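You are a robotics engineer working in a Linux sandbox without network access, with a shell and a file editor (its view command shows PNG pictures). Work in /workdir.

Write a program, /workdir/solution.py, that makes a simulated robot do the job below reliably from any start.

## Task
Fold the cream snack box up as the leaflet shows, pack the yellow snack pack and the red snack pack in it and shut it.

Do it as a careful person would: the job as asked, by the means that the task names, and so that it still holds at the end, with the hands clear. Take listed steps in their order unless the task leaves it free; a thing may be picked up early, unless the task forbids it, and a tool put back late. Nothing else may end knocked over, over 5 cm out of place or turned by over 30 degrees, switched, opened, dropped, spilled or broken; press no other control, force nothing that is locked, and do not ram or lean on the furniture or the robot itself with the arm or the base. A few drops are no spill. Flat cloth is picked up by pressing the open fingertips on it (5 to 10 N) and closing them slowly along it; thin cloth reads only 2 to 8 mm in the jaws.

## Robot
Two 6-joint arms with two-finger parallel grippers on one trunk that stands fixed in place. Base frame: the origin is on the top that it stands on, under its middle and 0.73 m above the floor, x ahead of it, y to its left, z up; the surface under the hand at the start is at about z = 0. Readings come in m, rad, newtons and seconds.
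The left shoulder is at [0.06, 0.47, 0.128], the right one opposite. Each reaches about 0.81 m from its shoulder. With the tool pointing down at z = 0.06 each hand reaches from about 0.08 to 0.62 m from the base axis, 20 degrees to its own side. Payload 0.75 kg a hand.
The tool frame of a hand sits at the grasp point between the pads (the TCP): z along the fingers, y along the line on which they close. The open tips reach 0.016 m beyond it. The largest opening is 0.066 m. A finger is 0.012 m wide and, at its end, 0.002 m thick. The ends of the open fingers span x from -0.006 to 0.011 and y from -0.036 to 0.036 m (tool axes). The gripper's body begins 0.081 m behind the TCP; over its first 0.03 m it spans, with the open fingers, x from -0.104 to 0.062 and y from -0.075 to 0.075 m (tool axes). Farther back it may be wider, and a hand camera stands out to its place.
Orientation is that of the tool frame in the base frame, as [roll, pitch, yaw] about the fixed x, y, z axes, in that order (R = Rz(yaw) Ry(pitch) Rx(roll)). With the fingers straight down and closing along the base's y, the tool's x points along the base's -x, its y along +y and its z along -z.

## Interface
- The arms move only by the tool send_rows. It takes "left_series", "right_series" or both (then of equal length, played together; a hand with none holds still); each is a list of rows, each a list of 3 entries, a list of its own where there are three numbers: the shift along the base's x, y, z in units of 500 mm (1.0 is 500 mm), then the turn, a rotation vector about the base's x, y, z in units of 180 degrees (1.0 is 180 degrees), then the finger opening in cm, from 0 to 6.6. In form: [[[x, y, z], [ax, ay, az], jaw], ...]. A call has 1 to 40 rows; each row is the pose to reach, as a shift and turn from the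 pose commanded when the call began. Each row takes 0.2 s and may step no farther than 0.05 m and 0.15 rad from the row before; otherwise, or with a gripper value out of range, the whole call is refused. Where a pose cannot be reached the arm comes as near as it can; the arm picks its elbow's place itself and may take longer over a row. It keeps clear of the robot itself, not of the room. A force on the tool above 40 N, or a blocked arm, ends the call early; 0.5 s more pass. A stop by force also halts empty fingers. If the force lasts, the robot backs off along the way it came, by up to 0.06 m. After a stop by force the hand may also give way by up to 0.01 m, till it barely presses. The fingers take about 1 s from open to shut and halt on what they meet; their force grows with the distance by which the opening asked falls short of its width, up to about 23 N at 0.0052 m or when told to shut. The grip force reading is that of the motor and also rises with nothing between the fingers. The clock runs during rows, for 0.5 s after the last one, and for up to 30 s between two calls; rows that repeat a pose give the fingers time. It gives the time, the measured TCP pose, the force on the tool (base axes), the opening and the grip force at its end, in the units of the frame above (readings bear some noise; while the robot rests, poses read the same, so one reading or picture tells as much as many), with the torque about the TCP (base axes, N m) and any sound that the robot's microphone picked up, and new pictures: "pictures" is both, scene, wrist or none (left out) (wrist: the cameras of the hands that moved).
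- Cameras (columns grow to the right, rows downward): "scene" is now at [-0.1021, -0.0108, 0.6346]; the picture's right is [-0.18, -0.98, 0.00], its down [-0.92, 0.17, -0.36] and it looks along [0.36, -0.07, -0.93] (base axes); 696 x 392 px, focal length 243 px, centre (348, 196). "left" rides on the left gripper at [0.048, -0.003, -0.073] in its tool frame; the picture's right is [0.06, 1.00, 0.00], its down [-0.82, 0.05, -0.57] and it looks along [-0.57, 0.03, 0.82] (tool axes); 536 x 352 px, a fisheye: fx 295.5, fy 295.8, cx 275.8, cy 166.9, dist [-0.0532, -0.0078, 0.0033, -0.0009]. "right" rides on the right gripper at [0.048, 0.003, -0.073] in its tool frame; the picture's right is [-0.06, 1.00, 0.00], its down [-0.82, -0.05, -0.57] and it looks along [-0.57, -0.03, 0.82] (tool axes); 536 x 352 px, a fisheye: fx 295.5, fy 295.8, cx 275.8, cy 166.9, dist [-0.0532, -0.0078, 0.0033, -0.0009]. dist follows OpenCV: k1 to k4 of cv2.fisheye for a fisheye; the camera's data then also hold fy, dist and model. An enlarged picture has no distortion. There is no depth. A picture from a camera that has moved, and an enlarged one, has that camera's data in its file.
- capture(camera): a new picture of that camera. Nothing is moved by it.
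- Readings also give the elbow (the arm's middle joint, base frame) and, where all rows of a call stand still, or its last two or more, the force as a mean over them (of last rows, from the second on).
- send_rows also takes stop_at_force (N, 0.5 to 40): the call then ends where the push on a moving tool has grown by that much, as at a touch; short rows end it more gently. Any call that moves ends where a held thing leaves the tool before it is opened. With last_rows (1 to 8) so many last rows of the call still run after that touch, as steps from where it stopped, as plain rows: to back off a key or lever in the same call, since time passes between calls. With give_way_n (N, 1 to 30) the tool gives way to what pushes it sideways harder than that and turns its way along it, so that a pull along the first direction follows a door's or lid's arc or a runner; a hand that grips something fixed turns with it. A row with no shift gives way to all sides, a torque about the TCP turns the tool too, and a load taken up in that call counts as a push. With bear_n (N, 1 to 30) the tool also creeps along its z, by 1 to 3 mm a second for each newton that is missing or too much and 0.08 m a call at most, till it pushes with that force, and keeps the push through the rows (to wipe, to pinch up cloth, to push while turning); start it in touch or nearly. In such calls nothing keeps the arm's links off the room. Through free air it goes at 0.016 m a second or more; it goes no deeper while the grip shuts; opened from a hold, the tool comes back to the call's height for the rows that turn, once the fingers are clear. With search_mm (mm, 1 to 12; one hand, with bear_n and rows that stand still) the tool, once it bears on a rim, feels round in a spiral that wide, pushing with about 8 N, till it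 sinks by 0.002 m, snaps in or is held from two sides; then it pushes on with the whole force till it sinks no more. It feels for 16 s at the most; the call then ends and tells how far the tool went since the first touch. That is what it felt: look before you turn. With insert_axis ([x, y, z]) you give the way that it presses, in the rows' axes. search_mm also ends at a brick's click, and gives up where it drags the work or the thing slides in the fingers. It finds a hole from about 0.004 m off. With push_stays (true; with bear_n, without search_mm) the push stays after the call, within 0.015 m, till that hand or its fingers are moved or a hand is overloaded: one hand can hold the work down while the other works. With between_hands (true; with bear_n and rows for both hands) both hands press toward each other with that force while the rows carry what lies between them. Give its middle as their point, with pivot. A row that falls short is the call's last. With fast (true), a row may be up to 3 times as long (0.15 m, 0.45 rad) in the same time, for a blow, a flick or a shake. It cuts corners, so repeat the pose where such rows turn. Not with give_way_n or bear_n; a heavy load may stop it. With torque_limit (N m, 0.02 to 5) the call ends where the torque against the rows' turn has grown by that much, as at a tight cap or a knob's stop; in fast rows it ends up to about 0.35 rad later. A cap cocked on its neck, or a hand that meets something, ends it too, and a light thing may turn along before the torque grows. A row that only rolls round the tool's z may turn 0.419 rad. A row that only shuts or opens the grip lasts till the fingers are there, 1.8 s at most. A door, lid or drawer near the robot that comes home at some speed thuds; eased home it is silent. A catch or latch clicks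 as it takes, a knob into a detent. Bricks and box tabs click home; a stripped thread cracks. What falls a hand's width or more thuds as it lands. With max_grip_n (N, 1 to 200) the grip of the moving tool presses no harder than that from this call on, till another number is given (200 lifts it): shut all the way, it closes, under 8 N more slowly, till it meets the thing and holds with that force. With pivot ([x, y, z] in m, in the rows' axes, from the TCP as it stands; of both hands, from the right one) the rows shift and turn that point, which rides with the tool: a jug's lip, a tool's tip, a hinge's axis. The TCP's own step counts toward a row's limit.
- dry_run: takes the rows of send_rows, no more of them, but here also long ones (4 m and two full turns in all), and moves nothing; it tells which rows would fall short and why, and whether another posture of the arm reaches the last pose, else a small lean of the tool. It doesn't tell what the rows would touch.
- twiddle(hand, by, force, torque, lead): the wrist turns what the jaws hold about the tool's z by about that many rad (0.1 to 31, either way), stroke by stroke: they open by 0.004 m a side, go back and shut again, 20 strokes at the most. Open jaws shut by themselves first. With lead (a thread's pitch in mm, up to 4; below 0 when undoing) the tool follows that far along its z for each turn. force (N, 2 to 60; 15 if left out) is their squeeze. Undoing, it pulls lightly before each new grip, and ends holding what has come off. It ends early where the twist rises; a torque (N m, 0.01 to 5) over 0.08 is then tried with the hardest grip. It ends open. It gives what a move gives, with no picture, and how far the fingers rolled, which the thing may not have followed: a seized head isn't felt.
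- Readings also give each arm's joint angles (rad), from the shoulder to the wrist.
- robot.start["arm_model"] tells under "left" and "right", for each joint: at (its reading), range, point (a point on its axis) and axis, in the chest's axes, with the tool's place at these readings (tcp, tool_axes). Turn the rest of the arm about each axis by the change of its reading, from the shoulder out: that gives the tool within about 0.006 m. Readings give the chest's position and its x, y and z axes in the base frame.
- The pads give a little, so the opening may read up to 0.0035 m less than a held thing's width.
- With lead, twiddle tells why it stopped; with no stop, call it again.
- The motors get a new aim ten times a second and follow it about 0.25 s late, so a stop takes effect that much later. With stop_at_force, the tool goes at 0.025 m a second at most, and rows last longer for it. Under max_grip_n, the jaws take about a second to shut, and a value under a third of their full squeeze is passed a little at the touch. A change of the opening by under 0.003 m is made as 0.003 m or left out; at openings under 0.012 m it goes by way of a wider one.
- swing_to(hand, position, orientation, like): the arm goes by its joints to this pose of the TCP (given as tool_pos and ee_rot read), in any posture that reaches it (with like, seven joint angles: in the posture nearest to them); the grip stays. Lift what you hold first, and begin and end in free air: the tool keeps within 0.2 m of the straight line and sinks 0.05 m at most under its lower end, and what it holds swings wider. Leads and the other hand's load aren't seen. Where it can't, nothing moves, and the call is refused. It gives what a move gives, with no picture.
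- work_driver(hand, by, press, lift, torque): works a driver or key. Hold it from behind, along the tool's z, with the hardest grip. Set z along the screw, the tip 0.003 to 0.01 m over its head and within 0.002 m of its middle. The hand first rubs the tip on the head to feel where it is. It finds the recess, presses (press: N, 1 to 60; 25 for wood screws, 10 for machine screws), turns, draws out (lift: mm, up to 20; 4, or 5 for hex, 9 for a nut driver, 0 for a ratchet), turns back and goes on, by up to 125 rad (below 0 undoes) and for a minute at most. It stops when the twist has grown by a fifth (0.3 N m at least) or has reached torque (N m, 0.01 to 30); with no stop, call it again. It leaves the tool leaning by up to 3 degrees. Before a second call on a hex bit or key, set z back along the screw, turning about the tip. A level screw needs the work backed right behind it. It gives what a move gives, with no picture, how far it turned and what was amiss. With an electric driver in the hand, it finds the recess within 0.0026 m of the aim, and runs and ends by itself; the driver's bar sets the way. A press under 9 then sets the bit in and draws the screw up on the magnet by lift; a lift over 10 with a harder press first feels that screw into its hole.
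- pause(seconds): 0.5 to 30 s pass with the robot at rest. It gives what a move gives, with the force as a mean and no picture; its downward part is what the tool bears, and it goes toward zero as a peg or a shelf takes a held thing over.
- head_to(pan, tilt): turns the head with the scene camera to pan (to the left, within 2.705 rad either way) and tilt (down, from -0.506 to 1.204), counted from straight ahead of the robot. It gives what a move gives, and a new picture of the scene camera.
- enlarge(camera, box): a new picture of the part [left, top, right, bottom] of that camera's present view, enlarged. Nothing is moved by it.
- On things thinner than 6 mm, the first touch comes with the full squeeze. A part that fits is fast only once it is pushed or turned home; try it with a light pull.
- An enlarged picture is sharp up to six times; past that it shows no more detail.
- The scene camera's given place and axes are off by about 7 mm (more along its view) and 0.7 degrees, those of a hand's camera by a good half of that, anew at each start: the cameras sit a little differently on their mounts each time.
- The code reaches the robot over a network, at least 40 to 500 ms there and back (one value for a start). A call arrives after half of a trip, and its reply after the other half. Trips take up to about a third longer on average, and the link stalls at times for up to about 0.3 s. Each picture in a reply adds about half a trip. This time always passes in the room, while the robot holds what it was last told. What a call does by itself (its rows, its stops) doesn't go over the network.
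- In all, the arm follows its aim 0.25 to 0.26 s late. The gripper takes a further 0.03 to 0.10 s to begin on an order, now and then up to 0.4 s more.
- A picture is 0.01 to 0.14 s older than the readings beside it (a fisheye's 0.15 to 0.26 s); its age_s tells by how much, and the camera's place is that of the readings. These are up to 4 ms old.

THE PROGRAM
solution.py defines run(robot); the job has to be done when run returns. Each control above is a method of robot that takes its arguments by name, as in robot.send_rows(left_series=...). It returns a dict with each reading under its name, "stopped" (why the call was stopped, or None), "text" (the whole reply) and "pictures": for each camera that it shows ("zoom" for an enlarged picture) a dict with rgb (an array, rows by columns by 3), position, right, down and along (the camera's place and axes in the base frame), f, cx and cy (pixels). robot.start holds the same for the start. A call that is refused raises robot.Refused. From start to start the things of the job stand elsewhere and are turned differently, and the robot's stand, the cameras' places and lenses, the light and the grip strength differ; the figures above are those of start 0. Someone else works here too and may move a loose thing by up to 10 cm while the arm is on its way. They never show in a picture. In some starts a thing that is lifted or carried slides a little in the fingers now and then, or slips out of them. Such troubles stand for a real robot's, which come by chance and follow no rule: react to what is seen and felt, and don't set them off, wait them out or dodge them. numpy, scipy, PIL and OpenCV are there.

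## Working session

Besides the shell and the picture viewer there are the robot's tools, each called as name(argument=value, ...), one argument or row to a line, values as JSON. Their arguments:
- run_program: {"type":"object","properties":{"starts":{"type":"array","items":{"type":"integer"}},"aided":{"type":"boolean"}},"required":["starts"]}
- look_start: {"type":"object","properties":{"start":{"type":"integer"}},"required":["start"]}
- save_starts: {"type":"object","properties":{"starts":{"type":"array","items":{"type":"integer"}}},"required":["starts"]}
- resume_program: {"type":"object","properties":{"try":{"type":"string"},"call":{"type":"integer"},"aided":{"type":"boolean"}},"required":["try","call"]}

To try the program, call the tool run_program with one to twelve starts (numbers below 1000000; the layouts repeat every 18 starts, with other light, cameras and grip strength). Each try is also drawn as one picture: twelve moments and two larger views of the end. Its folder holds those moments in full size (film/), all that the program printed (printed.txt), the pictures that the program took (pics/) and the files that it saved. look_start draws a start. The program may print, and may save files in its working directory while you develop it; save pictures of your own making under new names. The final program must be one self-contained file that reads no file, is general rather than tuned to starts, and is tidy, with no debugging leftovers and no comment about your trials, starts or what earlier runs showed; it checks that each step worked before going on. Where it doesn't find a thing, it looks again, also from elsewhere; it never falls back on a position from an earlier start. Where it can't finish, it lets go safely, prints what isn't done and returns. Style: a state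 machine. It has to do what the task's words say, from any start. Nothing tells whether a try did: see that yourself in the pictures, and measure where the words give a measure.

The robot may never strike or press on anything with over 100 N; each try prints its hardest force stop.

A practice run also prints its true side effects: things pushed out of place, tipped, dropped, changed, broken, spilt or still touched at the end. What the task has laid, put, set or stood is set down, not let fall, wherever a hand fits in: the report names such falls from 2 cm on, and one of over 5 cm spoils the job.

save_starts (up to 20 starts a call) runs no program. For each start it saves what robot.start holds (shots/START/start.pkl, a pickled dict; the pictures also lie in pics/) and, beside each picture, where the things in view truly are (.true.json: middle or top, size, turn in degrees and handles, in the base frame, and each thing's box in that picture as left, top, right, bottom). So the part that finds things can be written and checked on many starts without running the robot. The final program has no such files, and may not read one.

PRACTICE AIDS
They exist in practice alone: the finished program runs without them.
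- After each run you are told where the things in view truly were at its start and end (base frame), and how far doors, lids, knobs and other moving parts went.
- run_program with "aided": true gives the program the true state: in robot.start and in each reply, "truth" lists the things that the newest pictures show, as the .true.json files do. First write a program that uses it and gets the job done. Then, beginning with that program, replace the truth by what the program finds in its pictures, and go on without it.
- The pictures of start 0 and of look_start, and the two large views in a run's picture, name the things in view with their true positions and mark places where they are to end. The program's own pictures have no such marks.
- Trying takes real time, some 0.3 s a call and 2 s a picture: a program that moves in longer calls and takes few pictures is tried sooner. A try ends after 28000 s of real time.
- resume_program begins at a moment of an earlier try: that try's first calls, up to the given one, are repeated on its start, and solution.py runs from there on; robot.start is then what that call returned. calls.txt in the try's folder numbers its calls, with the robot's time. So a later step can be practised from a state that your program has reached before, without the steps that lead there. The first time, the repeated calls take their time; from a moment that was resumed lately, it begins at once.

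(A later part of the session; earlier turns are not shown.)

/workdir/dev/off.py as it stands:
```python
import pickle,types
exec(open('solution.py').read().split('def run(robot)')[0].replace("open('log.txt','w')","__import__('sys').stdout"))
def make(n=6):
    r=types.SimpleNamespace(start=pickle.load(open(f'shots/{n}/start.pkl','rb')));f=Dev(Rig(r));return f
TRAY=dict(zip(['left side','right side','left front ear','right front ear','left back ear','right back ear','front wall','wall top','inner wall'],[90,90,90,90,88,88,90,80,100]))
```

```bash
cd /workdir; ls; wc -l src/*.py dev/hook.py dev/off.py dev/vis0.py dev/t6.py
```

```text
dev
geo.py
last.sh
lg.sh
mk.sh
ortho.py
pics
runs
sheet.py
shots
solution.py
src
start0
  187 src/a_geom.py
  168 src/b_rig.py
  138 src/c_plan.py
  148 src/f_hands.py
  249 src/g_fold.py
  130 src/h_lid.py
  113 src/i_shut.py
   66 dev/hook.py
    5 dev/off.py
   64 dev/vis0.py
   28 dev/t6.py
 1296 total
```

```bash
cd /workdir; cat src/a_geom.py src/b_rig.py
```

```text
"""Fold the cream snack box, pack the two snack packs in it and shut it.

One hand holds the box down while the other bends each crease past its place, so that it
springs back to it. The head camera tells where the box is and how far each panel stands.
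Lengths are in metres and angles in degrees, but for joints and poses (radians).
"""
import itertools
import re

import cv2
import numpy as np
from scipy.optimize import least_squares
from scipy.spatial.transform import Rotation

MM = 0.001
X, Y, Z = np.eye(3)


class Retry(Exception):
    """A step went otherwise than planned: let go, look again and start it anew."""


class GiveUp(Exception):
    """The job cannot be finished."""


# ---------------------------------------------------------------- geometry

def unit(v):
    v = np.asarray(v, float)
    return v / np.linalg.norm(v, axis=-1, keepdims=True)


def turn(axis, degrees):
    return Rotation.from_rotvec(unit(axis) * np.radians(degrees)).as_matrix()


def about(i, angle):
    """Rotation matrices about base axis i for an array of angles (rad)."""
    angle = np.asarray(angle, float)
    R = np.zeros(angle.shape + (3, 3))
    j, k = (i + 1) % 3, (i + 2) % 3
    R[..., i, i] = 1
    R[..., j, j] = R[..., k, k] = np.cos(angle)
    R[..., k, j] = np.sin(angle)
    R[..., j, k] = -np.sin(angle)
    return R


def frame(z, y):
    z = unit(z)
    y = unit(y - z * (y @ z))
    return np.column_stack([np.cross(y, z), y, z])


def rotvec(R):
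    return Rotation.from_matrix(R).as_rotvec()


def matrix(v):
    return Rotation.from_rotvec(v).as_matrix()


def wrap(angle):
    return (angle + np.pi) % (2 * np.pi) - np.pi


# ---------------------------------------------------------------- the box
# Card coordinates (mm) of the flat blank: x across, y towards the lid, z = 0 on the table.
# Each panel: parent, a point of its crease, its outward direction, its outline.

def half(points):
    return points + [(-x, y) for x, y in points[::-1]]


PANELS = {
    'floor': (None, (0, 0), (0, 1), half([(94, -86.6), (94, 86.6)])),
    'front wall': ('floor', (0, -86.6), (0, -1), half([(94, -86.6), (95.4, -91.6), (95.4, -137.6)])),
    'wall top': ('front wall', (0, -137.6), (0, -1), half([(91.1, -137.6), (91.1, -144.4)])),
    'inner wall': ('wall top', (0, -144.4), (0, -1), half(
        [(91.1, -144.4), (88.2, -191.8), (70.5, -191.8), (68.5, -194.8), (35.5, -194.8), (33.5, -191.8)])),
    'back wall': ('floor', (0, 86.6), (0, 1), half([(94, 86.6), (94, 137.6)])),
    'lid': ('back wall', (0, 137.6), (0, 1), half([(89.5, 137.6), (89.5, 300.8)])),
    'lid flap': ('lid', (0, 300.8), (0, 1), half([(84.5, 300.8), (73, 343.3)])),
}
SIDES = {'left': -1, 'right': 1}
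for _name, _s in SIDES.items():
    PANELS[f'{_name} side'] = ('floor', (94 * _s, 0), (_s, 0),
                               [(94 * _s, -83.3), (145 * _s, -83.3), (145 * _s, 83.3), (94 * _s, 83.3)])
    for _end, _e in (('front', -1), ('back', 1)):
        PANELS[f'{_name} {_end} ear'] = (f'{_name} side', (120 * _s, 83.3 * _e), (0, _e), [
            (x * _s, y * _e) for x, y in ((97, 83.3), (97, 141.7), (133, 141.7), (143, 122), (143, 83.3))])
    PANELS[f'{_name} lid wing'] = ('lid', (89.5 * _s, 219), (_s, 0), [(x * _s, y) for x, y in (
        (89.5, 144), (98, 145.5), (106, 150.5), (115, 159.5), (124, 173), (132.4, 191), (132.4, 278), (89.5, 294))])
CARD = 3 * MM


class Panel:
    """A panel in space. Its axes: along the crease, away from it, and out of its inner face."""

    def __init__(self, name, R, t):
        _, point, outward, outline = PANELS[name]
        point, outward = np.r_[point, 1.5] * MM, np.r_[outward, 0.]
        axes = np.column_stack([np.cross(outward, Z), outward, Z])
        self.origin, self.axes = R @ point + t, R @ axes
        self.along, self.out, self.inner = self.axes.T
        self.outline = (np.array(outline) * MM - point[:2]) @ axes[:2, :2]
        self.low, self.high = self.outline.min(0), self.outline.max(0)

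    def at(self, along, out, inner=0.):
        return self.origin + self.axes @ [along, out, inner]


class Box:
    """The box's place on the table and the angle of each crease."""

    def __init__(self, x, y, yaw, angles=None):
        self.centre, self.yaw, self.R = np.array([x, y, 0.]), yaw, about(2, yaw)
        self.angles = {name: 0. for name in PANELS} | (angles or {})
        self._moves = {'floor': (self.R, self.centre)}

    def bent(self, angles):
        return Box(*self.centre[:2], self.yaw, self.angles | angles)

    def placed(self, x, y, yaw):
        return Box(x, y, yaw, self.angles)

    def at(self, x, y, z=0.):
        """The point with these coordinates (mm) over the floor."""
        return self.centre + self.R @ [x, y, z] * MM

    def move(self, name):
        """Rotation and shift that take the panel from the flat blank to its place."""
        if name not in self._moves:
            parent, point, outward, _ = PANELS[name]
            R, t = self.move(parent)
            point = np.r_[point, 1.5] * MM
            Q = about(0, np.radians(self.angles[name]) * outward[1]) if outward[1] \
                else about(1, -np.radians(self.angles[name]) * outward[0])
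            self._moves[name] = R @ Q, t + R @ (point - Q @ point)
        return self._moves[name]

    def __getitem__(self, name):
        return Panel(name, *self.move(name))

    def solids(self, names=PANELS):
        panels = [self[name] for name in names]
        return [(p.at(*(p.low + p.high) / 2), p.axes, np.r_[p.high - p.low, CARD] / 2) for p in panels]

    def corners(self, names=PANELS):
        panels = [self[name] for name in names]
        return np.vstack([p.origin + p.outline @ p.axes[:, :2].T for p in panels])


# ---------------------------------------------------------------- arm kinematics
# The pose of a hand is that of the point between its fingertips.

SHOULDER = {'left': np.array([.06, .47, .128]), 'right': np.array([.06, -.47, .128])}
UPPER_ARM, FOREARM, HAND, TIP = np.array([.05955, 0, .3]), .3, .216, .016


def links(side, q):
    """Elbow, wrist, fingertip point and tool axes for joint angles q (..., 6)."""
    R = about(2, q[..., 0]) @ about(1, q[..., 1])
    elbow = SHOULDER[side] + R @ UPPER_ARM
    R = R @ about(1, q[..., 2])
    wrist = elbow + R[..., 2] * FOREARM
    R = R @ about(2, q[..., 3]) @ about(1, q[..., 4]) @ about(2, q[..., 5])
    return elbow, wrist, wrist + R[..., 2] * HAND, R


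def solve(side, p, R):
    """Joint angles, elbow up, for these poses; out of reach, the arm comes out straight."""
    w = p - R[..., 2] * HAND - SHOULDER[side]
    length, bend = np.linalg.norm(UPPER_ARM), np.arctan2(UPPER_ARM[0], UPPER_ARM[2])
    e = np.arccos(np.clip(((w * w).sum(-1) - length ** 2 - FOREARM ** 2) / (2 * length * FOREARM), -1, 1))
    waist = np.arctan2(w[..., 1], w[..., 0])
    shoulder = (np.arctan2(np.hypot(w[..., 0], w[..., 1]), w[..., 2]) - bend
                - np.arctan2(FOREARM * np.sin(e), length + FOREARM * np.cos(e)))
    M = np.swapaxes(about(2, waist) @ about(1, shoulder + e + bend), -1, -2) @ R
    return np.stack([waist, shoulder, e + bend, np.arctan2(M[..., 1, 2], M[..., 0, 2]),
                     np.arccos(np.clip(M[..., 2, 2], -1, 1)), np.arctan2(M[..., 2, 1], -M[..., 2, 0])], -1)


def jacobian(side, q):
    *_, p, R = links(side, q + np.vstack([np.zeros(6), np.eye(6) * 1e-5]))
    return np.vstack([(p[1:] - p[0]).T, rotvec(R[1:] @ R[0].T).T]) / 1e-5


# ---------------------------------------------------------------- moving the arms

JOINT_STIFFNESS = np.array([110, 265, 227, 75, 120, 30.])
OPEN = .066


class Way:
    """A pose of a hand, its opening, and the force that it is to push with there."""

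    def __init__(self, p=None, R=None, width=None, force=None):
        self.p, self.R, self.width, self.force = p, R, width, force


class Arm:
    """One arm, driven in true coordinates: offsets, sag, friction and spring are fed forward."""

    def __init__(self, rig, side):
        self.rig, self.side = rig, side
        self.offset, self.shift = np.zeros(6), np.zeros(3)
        self.width = self.opening()
        self.forget()

    def reading(self):
        r = self.rig.reply
        R = Rotation.from_euler('xyz', r[self.side + '_ee_rot']).as_matrix()
        return np.array(r[self.side + '_tool_pos']), R

    def joints(self):
        p, R = self.reading()
        return solve(self.side, p + R[:, 2] * TIP, R)

    def pose_at(self, q):
        *_, p, R = links(self.side, q + self.offset)
        return p + self.shift, R

    def joints_for(self, p, R):
        return solve(self.side, p - self.shift, R) - self.offset

    def pose(self):
        return self.pose_at(self.joints())

    def opening(self):
        return self.rig.reply[self.side + '_grip_width']

    def felt(self):
        return np.array(self.rig.reply[self.side + '_ft_force'])

    def droop(self, q):
        """By how much the joints sag under the arm's weight, and by how much friction holds them back."""
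        elbow, wrist, tip, _ = links(self.side, q)
        elbow, wrist, tip = (np.array([elbow, wrist, tip]) - SHOULDER[self.side]) @ [np.cos(q[0]), np.sin(q[0]), 0]
        return np.radians([[0, 2.55 * wrist, .25 + 1.15 * (tip - elbow), 0, 1.2 * (tip - wrist), 0],
                           [.2, max(.2, 1.55 * wrist - .05), .46, .19, .17, .32]])

    def aim(self, q):
        *_, p, R = links(self.side, q)
        return p - R[:, 2] * TIP, R

    def halted(self):
        """After a stop the robot aims at the pose that it then measured; the arm has sagged since."""
        q = self.joints()
        sag, friction = self.droop(q)
        self.sent = self.aim(q - np.sign(sag) * np.maximum(np.abs(sag) - friction, 0))

    def forget(self):
        self.halted()
        self.p, self.R = self.pose()
        self.force, self.bias, self.heading = np.zeros(3), np.zeros(6), np.zeros(6)

    def command(self, q, force):
        sag, friction = self.droop(q)
        spring = jacobian(self.side, q)[:3].T @ force / JOINT_STIFFNESS
        return self.aim(q - sag + friction * self.heading + spring + self.bias)

    def rows(self, ways, step):
        rows, last = [], self.joints_for(self.p, self.R)
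        for way in ways:
            p, R, width, force = (old if new is None else new for old, new in zip(
                (self.p, self.R, self.width, self.force), (way.p, way.R, way.width, way.force)))
            rotation = rotvec(R @ self.R.T)
            n = 1 if step is None else int(max(np.linalg.norm(p - self.p) / step, np.linalg.norm(rotation) / .1,
                                               np.linalg.norm(force - self.force) / 8) - 1e-6) + 1
            for t in np.arange(1, n + 1) / n:
                q = self.joints_for(self.p + (p - self.p) * t, matrix(rotation * t) @ self.R)
                self.heading = np.clip(self.heading + (q - last) / np.radians(.15), -1, 1)
                rows.append((*self.command(q, self.force + (force - self.force) * t),
                             self.width + (width - self.width) * t if width else 0.))
                last = q
            self.p, self.R, self.width, self.force = p, R, width, force
        return rows

    def move(self, ways, **options):
        return self.rig.move({self: ways}, **options)

    def go(self, p=None, R=None, width=None, force=None, **options):
        return self.move([Way(p, R, width, force)], **options)

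    def settle(self, tolerance=1.5 * MM, tries=3):
        """Take out what the joints still lack of the commanded pose."""
        for _ in range(tries):
            if np.linalg.norm(self.pose()[0] - self.p) < tolerance:
                break
            error = self.joints_for(self.p, self.R) - self.joints()
            off = np.abs(error) > np.radians(.08)
            self.bias = np.clip(self.bias + .7 * error * off, -.05, .05)
            self.heading = np.where(off, np.sign(error), self.heading)
            self.go()


class Rig:
    """The robot: both arms and the latest readings."""

    def __init__(self, robot):
        self.robot, self.reply, self.clicks = robot, robot.start, 0
        self.left, self.right = self.arms = Arm(self, 'left'), Arm(self, 'right')

    def other(self, arm):
        return self.right if arm is self.left else self.left

    def call(self, name, **arguments):
        reply = getattr(self.robot, name)(**arguments)
        if 'left_tool_pos' in reply:
            self.reply = reply
        self.clicks += 'click' in reply['text']
        return reply

    def move(self, ways, step=.02, carrying=False, **options):
        """Play ways of one arm or both; with step None, row for row as they are given.

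        Card that leaves the fingers stops the robot too; that counts only while `carrying`.
        """
        planned = {arm: arm.rows(path, step) for arm, path in ways.items()}
        goals = [{arm: path[min(i, len(path) - 1)] for arm, path in planned.items()}
                 for i in range(max(map(len, planned.values())))]
        for _ in range(len(goals) + 20):
            rows = self.short_steps(goals)
            batch, goals = rows[:20], rows[20:]
            reply = self.call('send_rows', **options, **{arm.side + '_series': [
                [((p - arm.sent[0]) / .5).tolist(), (rotvec(R @ arm.sent[1].T) / np.pi).tolist(),
                 float(np.clip(width * 100, 0, 6.6))] for p, R, width in (row[arm] for row in batch)] for arm in ways})
            stop = reply['stopped'] or ('a pose was out of reach' if 'out of reach' in reply['text'] else '')
            for arm in ways:
                arm.sent = batch[-1][arm][:2]
                if stop:
                    arm.halted()
            if 'left the tool' in stop and not carrying:
                row = re.search(r'row (\d+)', stop)
                goals = batch[min(int(row[1]) if row else 0, len(batch) - 1):] + goals
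            elif stop:
                break
            elif not goals:
                return reply
        for arm in ways:
            arm.forget()
        raise Retry(stop)

    @staticmethod
    def short_steps(goals):
        rows, last = [], {arm: arm.sent for arm in goals[0]}
        for goal in goals:
            change = {arm: (p - last[arm][0], rotvec(R @ last[arm][1].T)) for arm, (p, R, _) in goal.items()}
            n = int(max(max(np.linalg.norm(s) / .048, np.linalg.norm(r) / .145) for s, r in change.values())) + 1
            rows += [{arm: (last[arm][0] + shift * t, matrix(rotation * t) @ last[arm][1], goal[arm][2])
                      for arm, (shift, rotation) in change.items()} for t in np.arange(1, n + 1) / n]
            last = goal
        return rows
```

```bash
cd /workdir; cat src/c_plan.py src/f_hands.py
```

```text
# ---------------------------------------------------------------- keeping clear
# Arms are rows of spheres; everything else is a solid: (centre, axes, half sizes).

FINGER = np.array([(5, 15, 9), (9, 32, 14), (14, 52, 19), (16, 75, 22)]) * MM
BODY = np.array([(0, y, -104, 22) for y in (-56, -28, 0, 28, 56)] + [
    (46, 0, -92, 22), (35, 0, -122, 20), (-82, 0, -138, 30), (-45, 0, -130, 25),
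    (0, 0, -135, 36), (0, 0, -172, 36), (0, 0, -210, 38)]) * MM
FOREARM_AT, UPPER_AT = np.linspace(.13, 1, 7)[:, None], np.array([[.5], [.75]])
RADII = np.r_[np.repeat(FINGER[:, 2], 2), BODY[:, 3], [.035] * len(FOREARM_AT), [.05] * len(UPPER_AT)]
FINGER_ENDS, HAND_SPHERES = 6, 2 * len(FINGER) + len(BODY)


def spheres(side, q, width):
    elbow, wrist, tip, R = links(side, q)
    local = np.vstack([[(0, s * (width / 2 + y), -d) for y, d, _ in FINGER for s in (1, -1)], BODY[:, :3]])
    elbow, wrist = elbow[..., None, :], wrist[..., None, :]
    return np.concatenate([tip[..., None, :] + local @ np.swapaxes(R, -1, -2), wrist + (elbow - wrist) * FOREARM_AT,
                           SHOULDER[side] + (elbow - SHOULDER[side]) * UPPER_AT], -2)


def distance(points, solids):
    """From each point to the nearest solid; below zero inside it."""
    nearest = np.full(points.shape[:-1], np.inf)
    for centre, axes, size in solids:
        d = np.abs((points - centre) @ axes) - size
        nearest = np.minimum(nearest, np.linalg.norm(np.maximum(d, 0), axis=-1) + np.minimum(d.max(-1), 0))
    return nearest


def post(x, y, radius, top):
    """An upright octagonal post, as two slabs that cross and two more between them."""
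    return [(np.array([x, y, top / 2 - .05]), about(2, k * np.pi / 4), np.array([radius, radius * .414, top / 2 + .05]))
            for k in range(4)]


def robot_solids():
    solids = post(0, 0, .053, .06) + [(Z * .1, np.eye(3), np.array([.03, .03, .1])),
                                      (np.array([-.05, 0, .37]), turn(Y, -11.5), np.array([.016, .016, .26]))]
    for x, y, _ in SHOULDER.values():
        solids += post(x, y, .102, .025) + [(np.array([x, y, .06]), np.eye(3), np.array([.062, .062, .1])),
                                            (np.array([x - .14, y, .02]), np.eye(3), np.array([.07, .055, .06]))]
    return solids


ROBOT = robot_solids()


def room(points, solids, skip=0):
    """The least gap between the spheres of an arm, but for the first few, and the solids."""
    return (distance(points[..., skip:, :], solids) - RADII[skip:]).min(-1)


def fixed_room(points, solids):
    """The least gap to the table, the robot's own body and the things that are to stay put."""
    table = (points[..., FINGER_ENDS:, 2] - RADII[FINGER_ENDS:]).min(-1)
    body = (distance(points[..., :-len(UPPER_AT), :], ROBOT) - RADII[:-len(UPPER_AT)]).min(-1)
    return np.minimum.reduce([table + 10 * MM, body, room(points, solids)])


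def between(a, b):
    """The least gap between two arms."""
    d = np.linalg.norm(a[..., :, None, :] - b[..., None, :, :], axis=-1) - RADII[:, None] - RADII
    return d.min((-1, -2))


def strain(q):
    """How awkward a posture is: 0 at ease, 1 and more near a limit or with the arm straight."""
    over = np.stack([(q[..., 1] - .95) / .2, (.85 - q[..., 2]) / .4, (q[..., 2] - 2.5) / .4, (np.abs(q[..., 3]) - 1.3) / .9,
                     (.6 - q[..., 4]) / .35, (q[..., 4] - 1.9) / .22, (np.abs(q[..., 5]) - 2.2) / .65], -1)
    return np.maximum(over, 0).max(-1)


def crowding(gap, ample=.025):
    """The cost of a gap: nothing where it is ample, 1 at a fifth of that, and steeply more below."""
    return (np.maximum(ample - gap, 0) / (.8 * ample)) ** 3


class Choice:
    """The ways in which one arm could pass some points with a fixed tool orientation, and their costs.

    `keys` are (point, box) pairs: the box as it then stands. Fingers may touch the `touched` panels.
    """

    def __init__(self, arm, keys, tools, width, solids, touched, cost=0., keep=25):
        tools = np.array(tools)
        points = np.array([np.broadcast_to(key[0], (len(tools), 3)) for key in keys])
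        turned = np.array([key[2] @ tools if len(key) > 2 else tools for key in keys])
        q = solve(arm.side, np.concatenate([points, points[:1] + HOVER * Z]), np.concatenate([turned, turned[:1]]))
        cost = cost + 2 * strain(q).max(0) ** 3
        fit = np.flatnonzero(cost < max(3, np.sort(cost)[:keep][-1] + 1e-9))
        at = spheres(arm.side, q[:, fit], width)
        cost = cost[fit] + crowding(fixed_room(at, solids).min(0))
        rest = [name for name in PANELS if name not in touched]
        cost += crowding(np.min([np.minimum(room(s, box.solids(rest)) + 5 * MM, room(s, box.solids(touched), FINGER_ENDS + 2))
                                 for s, (_, box, *_) in zip(at, keys)], 0), .015)
        best = np.argsort(cost)[:keep]
        self.arm, self.cost, self.index, self.tools, self.spheres = arm, cost[best], fit[best], tools[fit[best]], at[:, best]


class Part:
    """Some of the keys of a choice, for all its ways or only one."""

    def __init__(self, choice, keys, way=None):
        ways = slice(None) if way is None else slice(way, way + 1)
        self.cost, self.spheres = choice.cost[ways], choice.spheres[keys, ways]


HOVER = .07


def pair(first, second, together=False):
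    """The cheapest (cost, i, j) of two arms' choices; `together` if they pass their keys in step."""
    a, b = first.spheres[:, :, None, :HAND_SPHERES + 2], second.spheres[:, None, :, :HAND_SPHERES + 2]
    r = RADII[:HAND_SPHERES + 2]
    gap = np.min([(np.linalg.norm(s[..., None, :] - t[..., None, :, :], axis=-1) - r[:, None] - r).min((-1, -2))
                  for s, t in (zip(a, b) if together else itertools.product(a, b[:1]))], 0)
    cost = first.cost[:, None] + second.cost + crowding(gap, .035)
    i, j = np.unravel_index(np.argmin(cost), cost.shape)
    return cost[i, j], i, j


def leaning(arm, p, tilts=(0, 15, 30, 42, 52), rolls=(-120, -80, -40, 0, 40, 80, 120)):
    """Orientations of a hand that is used as a plain poker, and their tilts."""
    home = unit((SHOULDER[arm.side] - p) * [1, 1, 0])
    down = frame(-Z, np.cross(home, Z))
    ways = [(tilt, azimuth, roll) for tilt in tilts for azimuth in (range(-120, 180, 30) if tilt else [0]) for roll in rolls]
    tools = [turn(np.cross(Z, turn(Z, azimuth) @ home), tilt) @ turn(Z, roll) @ down for tilt, azimuth, roll in ways]
    return np.array(tools), np.array(ways, float)


def astride(outward, alongs, leans):
    """Orientations with the jaws across a crease: tilted along it, and leaning outward from it."""
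    ways = list(itertools.product((1, -1), alongs, leans))
    crease = np.cross(outward, Z)
    tools = [turn(crease, -lean) @ turn(outward, along) @ frame(-Z, outward * flip) for flip, along, lean in ways]
    return np.array(tools), np.array(ways, float)


# ---------------------------------------------------------------- what the hands do

PARKED = np.array([0, -.1, 1.4, 0, 1.8, 0])
HOLD_FORCE = 20


def finger(R, width=0., side=None):
    """The four corners of a fingertip from the hand's point, and the edges that rise from them.

    Shut, both fingers count as one; of open ones, that on the given side.
    """
    faces = ((-2 * MM, -.445), (2 * MM, .445))
    if width:
        faces = np.sign(R[:, 1] @ side) * np.array([(width / 2 - .75 * MM, .0875), (width / 2 + 1.25 * MM, .445)])
    corners = np.array([(x * 6 * MM, y, 0) for x in (1, -1) for y, _ in faces])
    edges = np.array([(x * .36, slope, -1) for x in (1, -1) for _, slope in faces])
    return corners @ R.T, edges @ R.T


def behind_edge(panel, along, tip, outward, depth, short=0.):
    """Where the hand is when its finger, `depth` past the free edge, bears on the panel from outside."""
    corners, edges = tip
    slope = -(edges @ outward) / edges[:, 2]
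    i = np.argmax(slope - .02 * corners[:, 2] / MM)
    flank = unit(Z - outward * slope[i])
    down = flank if flank @ panel.inner > 0 else panel.out
    return panel.at(along, panel.high[1] - short, -CARD / 2) - down * depth - corners[i]


def behind_face(panel, along, out, tip):
    """Where the hand is when its fingertip is over this point of the outer face and bears on it."""
    corners, edges = tip
    p = panel.at(along, out) - corners.mean(0)
    return p + panel.inner * short_of(panel, p, tip)


def short_of(panel, p, tip):
    """How far a finger of the hand at p is from the panel's outer face."""
    corners, edges = tip
    local = ((p + corners + edges * np.arange(0, 70, 2)[:, None, None] * MM).reshape(-1, 3) - panel.origin) @ panel.axes
    over = np.all((local[:, :2] > panel.low) & (local[:, :2] < panel.high), 1)
    return -local[over if over.any() else slice(4), 2].max() - CARD / 2


def sole(tip):
    """How far the lowest corner of a fingertip lies under the hand's point."""
    return -tip[0][:, 2].min()


class Hands:
    """Moves that the steps are made of. `box` and `solids` are kept up by looking."""

    def __init__(self, rig):
        self.rig, self.box, self.solids = rig, None, []

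    def gap(self, arm, q, width):
        other = self.rig.other(arm)
        at = spheres(arm.side, q, width)
        solids = self.solids + (self.box.solids() if self.box else [])
        return np.minimum(fixed_room(at, solids), between(at, spheres(other.side, other.joints(), other.width)))

    def travel(self, arm, goal, width):
        """Take an arm through free air to these joint angles, by the clearest of a few routes."""
        start = arm.joints_for(arm.p, arm.R)

        def raised(q, by):
            return q - np.array([0, 1, -.3, 0, -.3, 0]) * by

        def path(route):
            return np.vstack([np.linspace(a, b, int(np.abs(b - a).max() / .075) + 2)[1:] for a, b in zip(route, route[1:])])

        def cost(route):
            q = path(route)
            return crowding(self.gap(arm, q, max(width, arm.width)), .05).mean() * len(q) + .01 * len(q)

        routes = [[start, goal]]
        for a, b in itertools.product((0, .25, .5), repeat=2):
            routes.append([start, raised(start, a), raised(goal, b), goal])
        routes += [[start, raised(start, a), np.r_[q0, PARKED[1:]], raised(goal, b), goal]
                   for a, b, q0 in itertools.product((0, .25), (0, .25), (start[0], goal[0]))]
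        arm.bias = np.zeros(6)
        arm.move([Way(*arm.pose_at(q), width, np.zeros(3)) for q in path(min(routes, key=cost))], step=None)

    def hover(self, arm, p, R, width=0., height=HOVER):
        self.travel(arm, arm.joints_for(p + Z * height, R), width)

    def park(self, arm):
        """Put an arm out of the head camera's way, and tell the robot anew where it is to be."""
        if np.abs(arm.joints_for(arm.p, arm.R) - PARKED).max() > 1e-4:
            self.travel(arm, PARKED, arm.width)
            p, R = arm.sent
            self.rig.call('swing_to', hand=arm.side, position=p.tolist(),
                          orientation=Rotation.from_matrix(R).as_euler('xyz').tolist())

    def press(self, arm, p, force, tip=None):
        """Set a fingertip down with the hand over the surface point p; tell how much too high it reads."""
        p = p + Z * sole(tip or finger(arm.R))
        arm.move([Way(p + Z * 8 * MM), Way(p + Z * 3 * MM), Way(p, force=-Z * force)])
        for _ in range(4):
            if arm.felt()[2] > .6 * force:
                return arm.pose()[0][2] - p[2]
            arm.go(arm.p - Z * 2.5 * MM)
        raise Retry('the fingertips met nothing')

    def lift_off(self, arm, height=HOVER):
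        p = arm.pose()[0]
        while height > .01 and strain(arm.joints_for(p + Z * height, arm.R)) > .9:
            height -= .01
        arm.bias = np.zeros(6)
        arm.move([Way(p + Z * 3 * MM, force=np.zeros(3)), Way(p + Z * height)])

    def cast(self, strokes, touched, spots):
        """Choose who pushes, how and where, and who holds the floor down at which spot.

        A stroke is (label, keys, tools for an arm, width); a spot is (x, y, cost).
        """
        best = (np.inf,)
        states = [key[1] for key in strokes[0][1]]
        for pusher in self.rig.arms:
            pushes = [(label, Choice(pusher, keys, tools, width, self.solids, touched, cost))
                      for label, keys, family, width in strokes for tools, cost in [family(pusher)]]
            pushes = [(label, push) for label, push in pushes if push.cost[0] < min(best[0], 50)]
            for x, y, extra in spots if pushes else []:
                p, holder = self.box.at(x, y, 3), self.rig.other(pusher)
                tools, ways = leaning(holder, p)
                hold = Choice(holder, [(p, box) for box in states], tools, 0., self.solids, ['floor'],
                              extra + .15 * (ways[:, 0] / 45) ** 2 + .03 * np.abs(ways[:, 2]) / 90)
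                for label, push in pushes:
                    cost, i, j = pair(push, hold)
                    if cost < best[0]:
                        best = cost, label, pusher, push.tools[i], holder, p, hold.tools[j]
        return best

    def take_up(self, plan, start, width=0.):
        """Bring both hands over their places and hold the floor down."""
        _, _, pusher, R, holder, spot, holding = plan
        self.hover(holder, spot, holding)
        self.hover(pusher, start, R, width)
        self.confirm()
        self.press(holder, spot, HOLD_FORCE)

    def leave(self, plan):
        for arm in plan[2], plan[4]:
            self.lift_off(arm)
        for arm in plan[2], plan[4]:
            self.park(arm)
```

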